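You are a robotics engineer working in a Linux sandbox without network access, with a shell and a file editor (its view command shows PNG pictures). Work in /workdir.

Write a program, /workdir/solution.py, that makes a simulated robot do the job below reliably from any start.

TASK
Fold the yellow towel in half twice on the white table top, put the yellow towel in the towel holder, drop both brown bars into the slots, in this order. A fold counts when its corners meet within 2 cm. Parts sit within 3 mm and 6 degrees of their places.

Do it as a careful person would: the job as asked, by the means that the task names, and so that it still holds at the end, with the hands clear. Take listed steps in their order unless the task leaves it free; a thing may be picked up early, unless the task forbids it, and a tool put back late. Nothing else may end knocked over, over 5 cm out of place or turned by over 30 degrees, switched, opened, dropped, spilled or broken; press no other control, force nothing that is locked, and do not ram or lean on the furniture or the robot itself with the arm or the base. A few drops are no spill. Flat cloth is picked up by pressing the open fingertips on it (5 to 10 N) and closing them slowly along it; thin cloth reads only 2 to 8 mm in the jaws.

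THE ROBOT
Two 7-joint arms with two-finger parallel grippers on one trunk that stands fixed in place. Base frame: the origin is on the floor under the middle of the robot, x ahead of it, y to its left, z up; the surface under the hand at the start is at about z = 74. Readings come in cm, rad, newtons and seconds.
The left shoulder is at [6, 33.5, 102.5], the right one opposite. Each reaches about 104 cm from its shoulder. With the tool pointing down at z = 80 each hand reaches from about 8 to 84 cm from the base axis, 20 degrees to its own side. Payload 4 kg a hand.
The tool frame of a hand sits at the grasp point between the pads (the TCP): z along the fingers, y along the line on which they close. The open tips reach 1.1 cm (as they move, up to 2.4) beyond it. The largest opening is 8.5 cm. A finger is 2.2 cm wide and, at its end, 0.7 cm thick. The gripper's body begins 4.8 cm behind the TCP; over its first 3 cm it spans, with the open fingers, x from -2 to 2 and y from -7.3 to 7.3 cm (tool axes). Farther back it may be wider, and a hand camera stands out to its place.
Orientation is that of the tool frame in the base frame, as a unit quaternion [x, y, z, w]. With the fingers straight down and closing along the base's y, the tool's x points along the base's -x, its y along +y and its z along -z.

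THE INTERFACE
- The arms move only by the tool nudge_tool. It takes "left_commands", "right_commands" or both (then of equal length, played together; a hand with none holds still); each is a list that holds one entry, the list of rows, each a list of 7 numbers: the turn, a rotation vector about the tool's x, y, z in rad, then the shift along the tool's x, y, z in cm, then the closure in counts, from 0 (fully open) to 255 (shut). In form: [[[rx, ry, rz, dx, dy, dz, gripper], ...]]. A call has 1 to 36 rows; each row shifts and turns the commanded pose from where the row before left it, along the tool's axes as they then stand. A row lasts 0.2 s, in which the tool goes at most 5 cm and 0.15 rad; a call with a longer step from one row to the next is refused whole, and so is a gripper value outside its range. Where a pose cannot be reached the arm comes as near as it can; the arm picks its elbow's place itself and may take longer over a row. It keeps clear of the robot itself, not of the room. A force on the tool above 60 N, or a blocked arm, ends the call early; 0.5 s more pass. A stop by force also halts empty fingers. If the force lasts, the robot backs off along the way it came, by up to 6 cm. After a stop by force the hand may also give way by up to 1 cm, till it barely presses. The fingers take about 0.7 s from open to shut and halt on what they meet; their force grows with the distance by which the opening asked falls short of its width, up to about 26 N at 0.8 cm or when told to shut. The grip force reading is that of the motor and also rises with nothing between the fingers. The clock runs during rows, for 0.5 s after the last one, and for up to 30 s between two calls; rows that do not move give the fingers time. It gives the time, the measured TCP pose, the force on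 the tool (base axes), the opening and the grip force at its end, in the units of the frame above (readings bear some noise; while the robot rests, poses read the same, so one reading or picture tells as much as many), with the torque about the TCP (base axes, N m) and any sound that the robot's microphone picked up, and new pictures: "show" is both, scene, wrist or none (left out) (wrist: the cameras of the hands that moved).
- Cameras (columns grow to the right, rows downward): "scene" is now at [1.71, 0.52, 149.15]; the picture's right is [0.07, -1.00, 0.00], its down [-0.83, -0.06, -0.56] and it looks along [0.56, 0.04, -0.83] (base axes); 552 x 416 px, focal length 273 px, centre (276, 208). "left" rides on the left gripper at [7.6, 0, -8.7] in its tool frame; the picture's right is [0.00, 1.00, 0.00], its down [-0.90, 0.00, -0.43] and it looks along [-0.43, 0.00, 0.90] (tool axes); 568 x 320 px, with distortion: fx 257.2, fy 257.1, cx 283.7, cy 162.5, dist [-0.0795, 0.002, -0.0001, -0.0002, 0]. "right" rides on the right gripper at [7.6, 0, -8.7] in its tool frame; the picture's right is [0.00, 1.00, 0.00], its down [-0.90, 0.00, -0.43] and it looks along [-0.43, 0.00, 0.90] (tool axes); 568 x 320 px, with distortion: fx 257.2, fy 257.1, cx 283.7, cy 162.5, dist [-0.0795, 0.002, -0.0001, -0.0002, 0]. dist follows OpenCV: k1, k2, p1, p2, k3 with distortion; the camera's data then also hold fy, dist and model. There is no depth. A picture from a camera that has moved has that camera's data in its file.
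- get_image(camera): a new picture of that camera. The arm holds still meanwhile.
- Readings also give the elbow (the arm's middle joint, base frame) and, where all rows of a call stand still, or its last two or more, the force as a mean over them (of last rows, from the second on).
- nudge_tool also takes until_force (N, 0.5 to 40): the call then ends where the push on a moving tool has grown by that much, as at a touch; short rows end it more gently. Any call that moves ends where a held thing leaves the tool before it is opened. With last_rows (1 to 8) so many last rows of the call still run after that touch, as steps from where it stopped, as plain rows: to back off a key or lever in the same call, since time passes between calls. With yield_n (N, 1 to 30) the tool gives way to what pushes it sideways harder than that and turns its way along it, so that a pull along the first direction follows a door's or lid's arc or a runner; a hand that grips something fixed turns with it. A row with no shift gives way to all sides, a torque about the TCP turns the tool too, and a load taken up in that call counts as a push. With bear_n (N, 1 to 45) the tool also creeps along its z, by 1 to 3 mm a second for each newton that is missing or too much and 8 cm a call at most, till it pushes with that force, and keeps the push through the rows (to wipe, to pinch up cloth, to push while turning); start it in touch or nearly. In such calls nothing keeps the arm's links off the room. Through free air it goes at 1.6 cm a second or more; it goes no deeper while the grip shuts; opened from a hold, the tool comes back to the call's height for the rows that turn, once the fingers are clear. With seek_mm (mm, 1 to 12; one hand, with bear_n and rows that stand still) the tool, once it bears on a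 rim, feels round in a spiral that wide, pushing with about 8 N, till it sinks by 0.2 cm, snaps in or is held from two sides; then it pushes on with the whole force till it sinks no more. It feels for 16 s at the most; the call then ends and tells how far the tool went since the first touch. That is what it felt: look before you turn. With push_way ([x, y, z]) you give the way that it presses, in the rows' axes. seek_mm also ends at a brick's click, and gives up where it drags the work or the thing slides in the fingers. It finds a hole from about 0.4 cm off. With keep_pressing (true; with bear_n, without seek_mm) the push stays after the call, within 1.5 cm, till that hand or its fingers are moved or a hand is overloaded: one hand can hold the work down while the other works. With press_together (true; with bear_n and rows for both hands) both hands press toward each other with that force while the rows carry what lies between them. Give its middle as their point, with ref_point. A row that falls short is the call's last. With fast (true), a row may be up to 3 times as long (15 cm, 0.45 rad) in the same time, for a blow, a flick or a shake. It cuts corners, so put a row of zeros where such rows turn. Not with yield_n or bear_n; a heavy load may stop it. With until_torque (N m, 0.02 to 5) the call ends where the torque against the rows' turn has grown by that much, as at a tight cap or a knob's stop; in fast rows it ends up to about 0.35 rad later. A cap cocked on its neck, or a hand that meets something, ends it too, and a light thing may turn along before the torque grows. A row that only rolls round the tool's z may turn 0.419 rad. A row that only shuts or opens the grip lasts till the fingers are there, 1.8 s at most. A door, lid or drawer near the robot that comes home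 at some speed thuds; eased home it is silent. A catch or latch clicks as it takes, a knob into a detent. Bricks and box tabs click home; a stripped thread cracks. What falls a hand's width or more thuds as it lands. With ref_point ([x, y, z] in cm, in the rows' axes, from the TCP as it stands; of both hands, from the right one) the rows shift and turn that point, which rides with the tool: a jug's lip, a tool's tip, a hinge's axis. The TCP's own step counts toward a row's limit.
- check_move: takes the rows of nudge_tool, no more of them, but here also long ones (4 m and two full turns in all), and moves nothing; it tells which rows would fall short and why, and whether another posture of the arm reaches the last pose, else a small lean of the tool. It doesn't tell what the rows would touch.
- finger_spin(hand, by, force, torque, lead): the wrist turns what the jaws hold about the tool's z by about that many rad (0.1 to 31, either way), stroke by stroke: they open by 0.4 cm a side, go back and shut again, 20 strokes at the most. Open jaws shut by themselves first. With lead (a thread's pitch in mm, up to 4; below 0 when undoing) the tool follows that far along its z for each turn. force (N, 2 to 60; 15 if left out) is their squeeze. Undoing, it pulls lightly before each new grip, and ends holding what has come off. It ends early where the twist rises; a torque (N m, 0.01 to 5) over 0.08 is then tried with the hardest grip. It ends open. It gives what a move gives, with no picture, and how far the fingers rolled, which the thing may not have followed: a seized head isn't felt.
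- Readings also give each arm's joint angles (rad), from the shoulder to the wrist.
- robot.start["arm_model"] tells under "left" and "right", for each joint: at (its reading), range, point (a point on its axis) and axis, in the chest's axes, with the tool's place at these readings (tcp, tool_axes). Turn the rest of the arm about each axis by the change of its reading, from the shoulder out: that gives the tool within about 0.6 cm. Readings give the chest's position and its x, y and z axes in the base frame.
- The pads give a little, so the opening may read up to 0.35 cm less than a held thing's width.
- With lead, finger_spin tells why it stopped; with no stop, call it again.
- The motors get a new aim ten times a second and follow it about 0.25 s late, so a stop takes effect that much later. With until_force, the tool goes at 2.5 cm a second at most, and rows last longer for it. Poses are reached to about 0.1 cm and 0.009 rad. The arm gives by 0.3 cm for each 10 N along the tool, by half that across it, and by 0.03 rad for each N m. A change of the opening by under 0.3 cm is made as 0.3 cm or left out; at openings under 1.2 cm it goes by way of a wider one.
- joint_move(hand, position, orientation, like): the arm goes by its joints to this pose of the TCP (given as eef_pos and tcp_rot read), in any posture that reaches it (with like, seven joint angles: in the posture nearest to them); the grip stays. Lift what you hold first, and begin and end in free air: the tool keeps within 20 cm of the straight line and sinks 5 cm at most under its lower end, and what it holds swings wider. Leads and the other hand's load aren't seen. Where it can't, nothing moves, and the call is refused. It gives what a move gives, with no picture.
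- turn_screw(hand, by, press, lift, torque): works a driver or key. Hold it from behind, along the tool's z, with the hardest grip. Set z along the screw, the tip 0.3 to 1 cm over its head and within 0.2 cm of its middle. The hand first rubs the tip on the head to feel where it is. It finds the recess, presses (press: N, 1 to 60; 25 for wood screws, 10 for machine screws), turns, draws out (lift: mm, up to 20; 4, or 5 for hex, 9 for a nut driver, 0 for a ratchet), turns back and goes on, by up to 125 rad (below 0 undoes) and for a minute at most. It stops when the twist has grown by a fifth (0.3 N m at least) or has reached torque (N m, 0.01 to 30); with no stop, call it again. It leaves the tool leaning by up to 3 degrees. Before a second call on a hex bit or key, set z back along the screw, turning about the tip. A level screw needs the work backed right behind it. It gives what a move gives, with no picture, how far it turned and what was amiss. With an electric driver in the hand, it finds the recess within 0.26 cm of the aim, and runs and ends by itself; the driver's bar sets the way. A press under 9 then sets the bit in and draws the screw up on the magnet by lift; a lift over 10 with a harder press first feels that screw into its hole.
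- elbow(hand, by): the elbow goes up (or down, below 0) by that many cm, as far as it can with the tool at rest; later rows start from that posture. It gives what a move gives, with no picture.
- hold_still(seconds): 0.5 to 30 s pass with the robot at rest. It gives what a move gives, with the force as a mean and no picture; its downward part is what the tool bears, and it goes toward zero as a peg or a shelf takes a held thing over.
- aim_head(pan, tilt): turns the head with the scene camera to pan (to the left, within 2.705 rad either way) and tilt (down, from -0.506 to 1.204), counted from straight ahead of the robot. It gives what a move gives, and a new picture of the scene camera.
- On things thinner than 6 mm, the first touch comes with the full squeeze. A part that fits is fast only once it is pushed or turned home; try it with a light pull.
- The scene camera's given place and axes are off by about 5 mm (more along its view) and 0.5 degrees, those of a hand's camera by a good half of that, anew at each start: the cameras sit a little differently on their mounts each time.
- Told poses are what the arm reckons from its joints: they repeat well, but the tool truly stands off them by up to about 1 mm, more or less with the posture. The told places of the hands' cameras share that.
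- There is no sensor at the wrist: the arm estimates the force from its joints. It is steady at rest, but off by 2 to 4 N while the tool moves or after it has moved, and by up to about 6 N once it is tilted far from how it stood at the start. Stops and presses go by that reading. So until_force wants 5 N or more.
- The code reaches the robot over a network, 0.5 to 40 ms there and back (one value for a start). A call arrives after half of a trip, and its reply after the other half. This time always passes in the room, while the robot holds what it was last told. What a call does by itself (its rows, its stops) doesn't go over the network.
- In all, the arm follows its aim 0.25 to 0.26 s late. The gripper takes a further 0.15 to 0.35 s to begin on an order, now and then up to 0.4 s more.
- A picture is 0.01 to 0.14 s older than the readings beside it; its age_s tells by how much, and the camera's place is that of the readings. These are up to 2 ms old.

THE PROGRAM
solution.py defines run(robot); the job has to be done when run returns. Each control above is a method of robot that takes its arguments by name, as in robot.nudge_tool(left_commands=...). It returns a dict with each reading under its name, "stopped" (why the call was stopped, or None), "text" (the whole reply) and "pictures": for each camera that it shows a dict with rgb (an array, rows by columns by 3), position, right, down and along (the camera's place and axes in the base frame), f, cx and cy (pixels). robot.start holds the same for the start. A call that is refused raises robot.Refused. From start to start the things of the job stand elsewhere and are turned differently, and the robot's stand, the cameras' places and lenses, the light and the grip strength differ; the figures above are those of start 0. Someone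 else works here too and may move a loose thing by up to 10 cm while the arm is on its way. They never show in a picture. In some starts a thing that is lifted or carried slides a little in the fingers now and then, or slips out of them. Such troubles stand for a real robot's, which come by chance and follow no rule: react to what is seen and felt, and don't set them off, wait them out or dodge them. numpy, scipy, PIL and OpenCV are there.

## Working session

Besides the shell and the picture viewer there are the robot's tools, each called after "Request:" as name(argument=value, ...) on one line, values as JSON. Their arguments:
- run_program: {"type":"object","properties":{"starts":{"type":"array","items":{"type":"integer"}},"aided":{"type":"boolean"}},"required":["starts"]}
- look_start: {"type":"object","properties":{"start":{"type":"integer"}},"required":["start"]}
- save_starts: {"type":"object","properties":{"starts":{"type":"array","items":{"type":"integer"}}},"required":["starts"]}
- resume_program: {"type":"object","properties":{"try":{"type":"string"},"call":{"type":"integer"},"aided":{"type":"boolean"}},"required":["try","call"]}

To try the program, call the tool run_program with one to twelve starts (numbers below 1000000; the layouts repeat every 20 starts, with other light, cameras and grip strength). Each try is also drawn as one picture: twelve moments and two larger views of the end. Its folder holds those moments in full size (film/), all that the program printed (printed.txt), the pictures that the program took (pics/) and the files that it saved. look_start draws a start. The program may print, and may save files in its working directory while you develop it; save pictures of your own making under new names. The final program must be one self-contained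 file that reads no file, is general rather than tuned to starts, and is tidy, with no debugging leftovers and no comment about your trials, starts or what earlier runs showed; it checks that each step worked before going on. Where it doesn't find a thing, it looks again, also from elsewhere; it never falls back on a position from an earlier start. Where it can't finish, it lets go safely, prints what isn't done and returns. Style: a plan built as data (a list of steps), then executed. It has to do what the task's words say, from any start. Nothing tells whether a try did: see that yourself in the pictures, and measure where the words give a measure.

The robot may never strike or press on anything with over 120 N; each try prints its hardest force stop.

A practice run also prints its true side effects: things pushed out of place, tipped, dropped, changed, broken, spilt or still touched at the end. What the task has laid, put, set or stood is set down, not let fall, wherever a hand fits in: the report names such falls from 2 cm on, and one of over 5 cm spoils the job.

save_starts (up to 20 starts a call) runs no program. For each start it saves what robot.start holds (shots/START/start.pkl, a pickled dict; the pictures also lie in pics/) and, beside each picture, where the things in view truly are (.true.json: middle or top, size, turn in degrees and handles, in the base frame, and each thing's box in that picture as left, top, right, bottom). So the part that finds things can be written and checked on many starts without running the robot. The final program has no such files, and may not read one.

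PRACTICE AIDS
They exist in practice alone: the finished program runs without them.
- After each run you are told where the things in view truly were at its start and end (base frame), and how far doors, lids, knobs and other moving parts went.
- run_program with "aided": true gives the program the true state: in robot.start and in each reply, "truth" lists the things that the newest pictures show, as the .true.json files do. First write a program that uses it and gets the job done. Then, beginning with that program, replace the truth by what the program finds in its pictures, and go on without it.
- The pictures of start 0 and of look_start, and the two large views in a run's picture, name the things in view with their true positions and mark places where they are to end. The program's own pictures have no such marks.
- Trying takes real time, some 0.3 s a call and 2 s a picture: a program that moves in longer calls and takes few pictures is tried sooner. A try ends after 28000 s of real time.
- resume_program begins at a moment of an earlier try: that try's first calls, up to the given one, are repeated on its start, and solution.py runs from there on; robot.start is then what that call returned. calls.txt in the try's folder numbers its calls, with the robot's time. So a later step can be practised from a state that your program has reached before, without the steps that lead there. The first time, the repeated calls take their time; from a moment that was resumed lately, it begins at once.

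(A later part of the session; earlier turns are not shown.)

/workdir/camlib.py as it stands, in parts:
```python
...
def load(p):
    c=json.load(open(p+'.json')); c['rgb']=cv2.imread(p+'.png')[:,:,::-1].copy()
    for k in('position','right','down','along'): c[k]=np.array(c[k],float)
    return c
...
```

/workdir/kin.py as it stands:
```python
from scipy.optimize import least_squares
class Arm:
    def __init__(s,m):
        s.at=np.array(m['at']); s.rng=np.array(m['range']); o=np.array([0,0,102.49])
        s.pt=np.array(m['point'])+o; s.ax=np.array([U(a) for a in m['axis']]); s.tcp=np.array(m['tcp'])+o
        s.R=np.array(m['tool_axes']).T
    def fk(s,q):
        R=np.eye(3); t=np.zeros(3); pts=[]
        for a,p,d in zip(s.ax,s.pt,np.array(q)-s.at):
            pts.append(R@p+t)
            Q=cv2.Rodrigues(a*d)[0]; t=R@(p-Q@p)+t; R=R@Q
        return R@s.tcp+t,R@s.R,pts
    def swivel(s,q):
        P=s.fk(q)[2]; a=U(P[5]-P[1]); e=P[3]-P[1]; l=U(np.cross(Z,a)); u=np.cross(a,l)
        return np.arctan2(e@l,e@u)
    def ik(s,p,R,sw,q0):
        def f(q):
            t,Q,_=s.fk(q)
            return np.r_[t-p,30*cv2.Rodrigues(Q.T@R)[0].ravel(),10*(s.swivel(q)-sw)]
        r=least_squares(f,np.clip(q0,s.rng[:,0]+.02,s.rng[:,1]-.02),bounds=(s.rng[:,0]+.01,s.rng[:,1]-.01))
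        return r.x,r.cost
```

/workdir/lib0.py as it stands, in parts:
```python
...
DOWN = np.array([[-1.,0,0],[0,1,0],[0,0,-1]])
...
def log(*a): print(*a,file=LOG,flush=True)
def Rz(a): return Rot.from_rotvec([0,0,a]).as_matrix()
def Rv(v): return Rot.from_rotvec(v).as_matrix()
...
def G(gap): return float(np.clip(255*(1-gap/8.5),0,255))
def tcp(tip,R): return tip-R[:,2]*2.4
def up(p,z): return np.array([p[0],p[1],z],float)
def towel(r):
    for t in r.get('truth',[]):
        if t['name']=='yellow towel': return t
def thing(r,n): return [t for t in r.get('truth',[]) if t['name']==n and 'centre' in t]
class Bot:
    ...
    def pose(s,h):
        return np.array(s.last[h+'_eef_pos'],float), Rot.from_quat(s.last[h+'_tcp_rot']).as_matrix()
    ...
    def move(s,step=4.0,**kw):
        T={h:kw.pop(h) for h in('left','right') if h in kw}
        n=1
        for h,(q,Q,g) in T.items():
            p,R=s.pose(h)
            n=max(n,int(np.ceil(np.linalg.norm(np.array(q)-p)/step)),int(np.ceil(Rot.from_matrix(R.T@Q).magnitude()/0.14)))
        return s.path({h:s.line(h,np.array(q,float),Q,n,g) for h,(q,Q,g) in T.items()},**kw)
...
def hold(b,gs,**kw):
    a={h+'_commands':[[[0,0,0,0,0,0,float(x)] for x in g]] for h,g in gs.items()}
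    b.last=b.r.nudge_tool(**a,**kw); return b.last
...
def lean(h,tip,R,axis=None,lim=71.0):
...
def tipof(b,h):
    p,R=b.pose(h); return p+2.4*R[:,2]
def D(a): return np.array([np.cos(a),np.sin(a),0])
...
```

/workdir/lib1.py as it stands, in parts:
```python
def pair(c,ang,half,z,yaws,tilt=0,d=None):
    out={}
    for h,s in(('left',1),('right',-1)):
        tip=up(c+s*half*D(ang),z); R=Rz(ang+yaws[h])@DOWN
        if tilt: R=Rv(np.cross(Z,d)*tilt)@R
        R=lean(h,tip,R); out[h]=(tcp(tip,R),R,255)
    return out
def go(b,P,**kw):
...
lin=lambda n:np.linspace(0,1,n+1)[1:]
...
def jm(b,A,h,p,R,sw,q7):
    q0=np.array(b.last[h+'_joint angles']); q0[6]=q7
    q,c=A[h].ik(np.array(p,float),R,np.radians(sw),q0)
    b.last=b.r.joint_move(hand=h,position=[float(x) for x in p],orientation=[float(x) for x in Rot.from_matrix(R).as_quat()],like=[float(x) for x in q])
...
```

View /workdir/v/a.png

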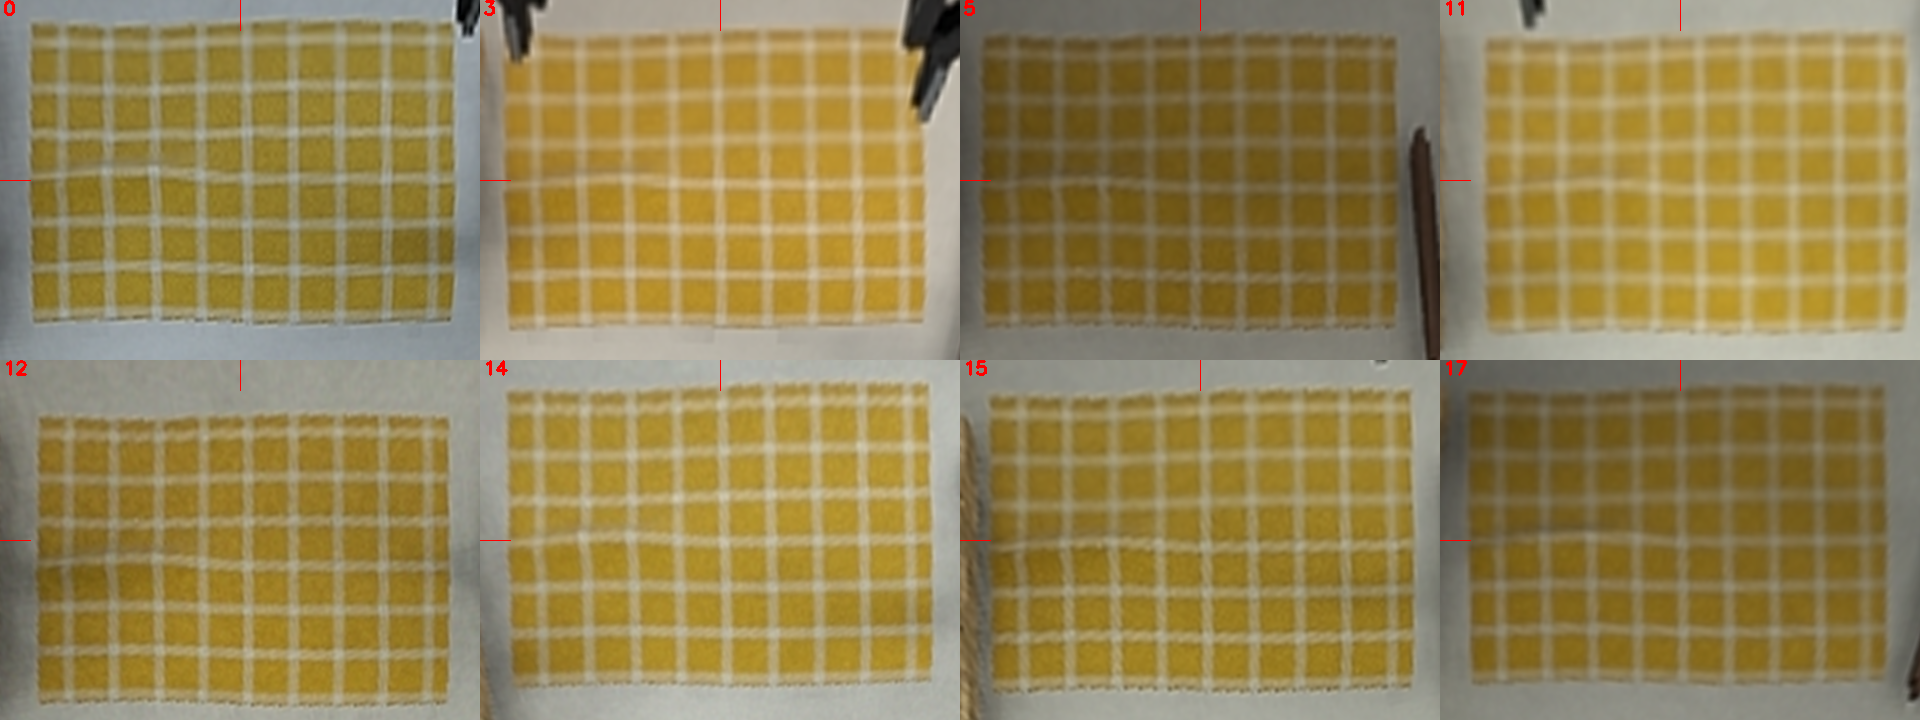

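```bash
cd /workdir; cat > lib2.py <<'E'
A={}
def rep(b,tag,hs=('left','right')):
    r=b.last; t=towel(r)
    s=' '.join(f"{h[0]}:{np.round(tipof(b,h),1)} g{r[h+'_finger_gap']} e{r[h+'_elbow'][1]:.0f}/{np.degrees(A[h].swivel(r[h+'_joint angles'])):.0f}" for h in hs)
    if t and r.get('pictures'):
        c=np.array(t['own_corners']); d=np.linalg.norm(c[:,None]-c[None],axis=2).max()
        s+=' | %s d%s M%.1f top%s'%(c[0],str(np.round(c[[3,2,1]]-c[0],1).tolist()).replace(' ',''),d,t['top_z'])
    log(tag,s)
    if r['stopped']: log('    STOP',r['stopped'][:70])
    HIST.append((tag,{k:v for k,v in r.items() if k not in('pictures','text')}))
    pickle.dump(HIST,open('hist.pkl','wb'))
HIST=[]
def rawrows(b,W,**kw):
    a={}
    for h,w in W.items():
        R=b.pose(h)[1]; a[h+'_commands']=[[[0,0,0]+[float(x) for x in R.T@np.array(d,float)]+[float(g)] for d,g in w]]
    b.last=b.r.nudge_tool(**a,**kw); return b.last
def pinch2(b,T,gap,force,drift=None,show='scene'):
    b.move(**{h:(tcp(up(p,82),R),R,G(gap)) for h,(p,R) in T.items()})
    b.move(**{h:(tcp(up(p,74.9+abs(R[2,1])*gap/2),R),R,G(gap)) for h,(p,R) in T.items()},step=2)
    hold(b,{h:[G(gap)]*10 for h in T},bear_n=force)
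    if drift is None:
        hold(b,{h:list(np.linspace(G(gap),G(1.0),7)[1:])+[255]*2 for h in T},bear_n=force,show=show)
    else:
        n=int((gap-1.3)/0.35); gs=list(np.linspace(gap,1.3,n+1)[1:])+[0,0,0,0]
        dd=[0]+[(gap-1.3)/n/2]*n+[0.3,0.1,0]
        rawrows(b,{h:[(drift[h]*x,G(g)) for x,g in zip(dd,gs)] for h in T},bear_n=force,show=show)
    rep(b,'closed',T)
def hands(c,ang,half,yaws,tilt=None):
    T={}
    for h,s in(('left',1),('right',-1)):
        tip=up(c+s*half*D(ang),74.2); R=Rz(ang+yaws[h])@DOWN
        if tilt is not None: R=Rv(tilt)@R
        T[h]=(tip,lean(h,tip,R,R[:,1]))
    return T
def mid(b): return (tipof(b,'left')+tipof(b,'right'))/2
def carry2(b,c,ang,half,yaws,L,e,ang1,d,floor,zc,tag,prof,tilt0=0,tilt1=15,zend=1.2,fix=False):
    go(b,[pair(c,ang,half,74.2+(zc-74.2)*t,yaws) for t in lin(12)],show='scene'); rep(b,tag+'lift')
    prof=np.array(prof+[(L-zend,prof[-1][1]+(L-zend-prof[-1][0])*1.05)])
    s=e-d*prof[-1,1]; t0,t1=np.radians([tilt0,tilt1]); top=floor+L-prof[0,0]
    go(b,[pair(c+(s-c)*(1-np.cos(np.pi*t))/2,ang+(ang1-ang)*(1-np.cos(np.pi*t))/2,half,zc,yaws,t0*t,d) for t in lin(18)]+
         [pair(s,ang1,half,zc+(top-zc)*t,yaws,t0,d) for t in lin(4)]); rep(b,tag+'over')
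    P=[]
    for t in lin(20):
        x=t*prof[-1,1]; dz=np.interp(x,prof[:,1],prof[:,0])
        P.append(pair(s+d*x,ang1,half,floor+L-dz,yaws,t0+(t1-t0)*max(0,2*t-1),d))
    go(b,P,show='scene'); rep(b,tag+'laid')
def release(b,tag,rel=3.5,d=None,sweep=0):
    hs=('left','right')
    if d is None: hold(b,{h:[G(rel/2),G(rel)] for h in hs})
    else:
        n=int(rel/0.7); rawrows(b,{h:[(d*0,G(rel/n))]+[(d*rel/2/n,G(min(rel,rel*(i+2)/n))) for i in range(n)]+[(d*sweep/5,G(rel))]*5 for h in hs})
    b.move(**{h:(b.pose(h)[0]+Z*10,b.pose(h)[1],G(rel)) for h in hs},step=1.5,show='both'); rep(b,tag+'up')
def spine(b):
    t=towel(b.last); c=np.array(t['corners']); i=np.argsort(c[:,1]); a,e=c[i[:2]][np.argsort(c[i[:2],0])]
    log('outline',c[:,:2].tolist())
    return (a+e)/2,np.arctan2(*(e-a)[[1,0]]),np.linalg.norm(c[i[2:]].mean(0)-(a+e)/2)
E
cat > exp.py <<'E'
PA=[(-0.5,0),(2,5)]; PB=[(-2,0),(6,11)]; PC=[(-0.5,0),(0.5,1)]
KIND={0:'A',5:'A',7:'B',12:'B',10:'C',3:'C',1:'D',6:'D',2:'E',19:'E',4:'F',14:'F'}
LAY={(60.0,-1.5):0,(43.3,-4.2):1,(40.0,-1.5):2,(60.8,4.1):3,(45.0,-6.5):4,(50.0,3.5):5,(50.0,-1.5):6,(53.7,-10.5):7,(49.3,-10.2):10,(55.0,3.5):12,(55.0,-1.2):14,(51.5,-7.7):19}
Y1={'left':np.pi,'right':-np.pi}; Y2={'left':np.pi,'right':0}; Y3={'left':1.5*np.pi,'right':-np.pi/2}
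def transport(b,kind,goal,floor,tag):
    m,ang,w=spine(b); n=D(ang+np.pi/2); d=D(-np.pi/2); both=lambda v:{'left':v,'right':v}
    if kind in'ABCE':
        gap,out={'A':(6,.4),'B':(4.5,.4),'C':(7.5,-1.2),'E':(6,.4)}[kind]
        inner=gap-out
        pinch2(b,hands(m+n*(inner-gap/2),ang,8.7,Y2,-D(ang)*np.radians(-8) if kind=='E' else None),gap,10,both(n))
        L=w-inner
        carry2(b,mid(b),ang,8.7,Y2,L,goal+d*(w/2-inner-1.2),0,d,floor,96,tag,PC,20,20)
        release(b,tag,gap,d,3)
    if kind=='D':
        pinch2(b,hands(m+n*1.5,ang,7.5,Y3),4.5,10,{'left':-D(ang),'right':D(ang)})
        half=np.linalg.norm(tipof(b,'left')-tipof(b,'right'))/2
        carry2(b,mid(b),ang,half,Y3,w-1.5,goal+d*(w/2-1.5),0,d,floor,96,tag,PC,20,10,zend=0.7)
        hs=('left','right'); hold(b,{h:[255]*5 for h in hs},bear_n=5)
        rawrows(b,{h:[(D(0)*0,G(.8))]+[(D(0)*s*0.25,G(min(4.5,1.3+.5*i))) for i in range(8)] for h,s in(('left',1),('right',-1))},bear_n=5)
        b.move(**{h:(b.pose(h)[0]+Z*10,b.pose(h)[1],G(4.5)) for h in hs},step=1.5,show='both'); rep(b,tag+'up')
    if kind=='F':
        gap=6; inner=w-5.6
        if tag=='T2 ': inner=5.6; s=1
        else: s=-1
        pinch2(b,hands(m+n*(inner-s*gap/2),ang,8.7,Y2),gap,10,both(s*n))
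        carry2(b,mid(b),ang,8.7,Y2,w-5.6,goal+d*(w/2-5.6-1.2),0,d,floor,96,tag,PC,20,20)
        release(b,tag,gap,d,3)
def run(robot):
    b=Bot(robot); A.update({h:Arm(robot.start['arm_model'][h]) for h in('left','right')})
    t=towel(robot.start); H=np.array(thing(robot.start,'towel holder')[0]['centre']); k=LAY[tuple(t['centre'][:2])]; kind=KIND[k]; log(kind,H)
    c=np.array(t['own_corners']); m=c.mean(0)
    jm(b,A,'right',up(m+[-13,-15,0],97),Rz(np.pi)@DOWN,-10,0)
    jm(b,A,'left',up(m+[8,12,0],97),Rz(np.pi)@DOWN,-25,0)
    b.last=robot.get_image(camera='scene')
    c=np.array(towel(b.last)['own_corners']); m=c.mean(0); u=c[0]-c[1]+c[3]-c[2]; ang=np.arctan2(u[1],u[0])
    m=m+D(ang+np.pi/2)*0.35
    pinch2(b,hands(m,ang,13.5,Y1),4,7)
    W=up(H+[np.clip(49-H[0],-5,5),-33,0],74)
    carry2(b,m,ang,13.5,Y1,21,W+D(0)*9.3,np.pi/2,D(0),74,97,'F1 ',PC); release(b,'F1 ')
    b.move(right=(up(W+[-5,-18,0],95),Rz(-np.pi/4)@DOWN,0),left=(up(W+[8,12,0],95),Rz(np.pi*5/4)@DOWN,0),show='wrist')
    c=np.array(towel(b.last)['own_corners']); a=(c[0]+c[3])/2; e=(c[1]+c[2])/2
    w=a-e; ang=np.arctan2(w[1],w[0])-np.pi/2; m=(a+e)/2+D(ang)*10.2+D(ang+np.pi/2)*0.3
    pinch2(b,hands(m,ang,9,Y2),5,7)
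    carry2(b,m,ang,9.0,Y2,15,W+D(-np.pi/2)*6.3,0,D(-np.pi/2),74,92,'F2 ',PC,40,20); release(b,'F2 ')
    transport(b,kind,W,74,'T1 ')
    p,R=b.pose('left'); jm(b,A,'left',p+Z*3,R,-30,b.last['left_joint angles'][6]); b.last=robot.get_image(camera='scene'); rep(b,'swivel')
    transport(b,kind,up(H,74),74.8,'T2 ')
    b.move(right=([45,-20,98],DOWN,0),left=(up(H+[0,-2,0],96),Rz(np.pi)@DOWN,0),show='both'); rep(b,'end')
E
cat lib0.py kin.py lib1.py lib2.py exp.py > solution.py; python3 -c "
import ast;ast.parse(open('solution.py').read())"; cat runs/008_start5/calls.txt | head -20; python3 - <<'E'
import pickle
s=pickle.load(open('/workdir/shots/0/start.pkl','rb')); print(s.keys())
E
```

```text
1 10.1 s joint_move
2 18.9 s joint_move
3 20.9 s nudge_tool
4 21.8 s nudge_tool
5 23.0 s nudge_tool
6 25.5 s nudge_tool
7 39.4 s nudge_tool
8 42.3 s nudge_tool
9 48.5 s nudge_tool
10 53.9 s nudge_tool
11 55.4 s nudge_tool
12 57.1 s nudge_tool
13 59.0 s nudge_tool
14 60.9 s nudge_tool
15 62.0 s nudge_tool
16 63.3 s nudge_tool
17 65.8 s nudge_tool
18 69.3 s nudge_tool
19 72.2 s nudge_tool
20 77.6 s nudge_tool
dict_keys(['stopped', 'text', 't', 'left_eef_pos', 'left_tcp_rot', 'left_force', 'left_torque', 'left_finger_gap', 'left_grasp_force', 'left_joint angles', 'left_elbow', 'right_eef_pos', 'right_tcp_rot', 'right_force', 'right_torque', 'right_finger_gap', 'right_grasp_force', 'right_joint angles', 'right_elbow', 'chest position', 'chest axes', 'head pan, tilt', 'pictures', 'arm_model'])
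```

```bash
cd /workdir; sed -i "s/b.last=robot.get_image(camera='scene')/b.last={**b.last,**robot.get_image(camera='scene')}/" exp.py; cat lib0.py kin.py lib1.py lib2.py exp.py > solution.py
```

```text
(no output)
```

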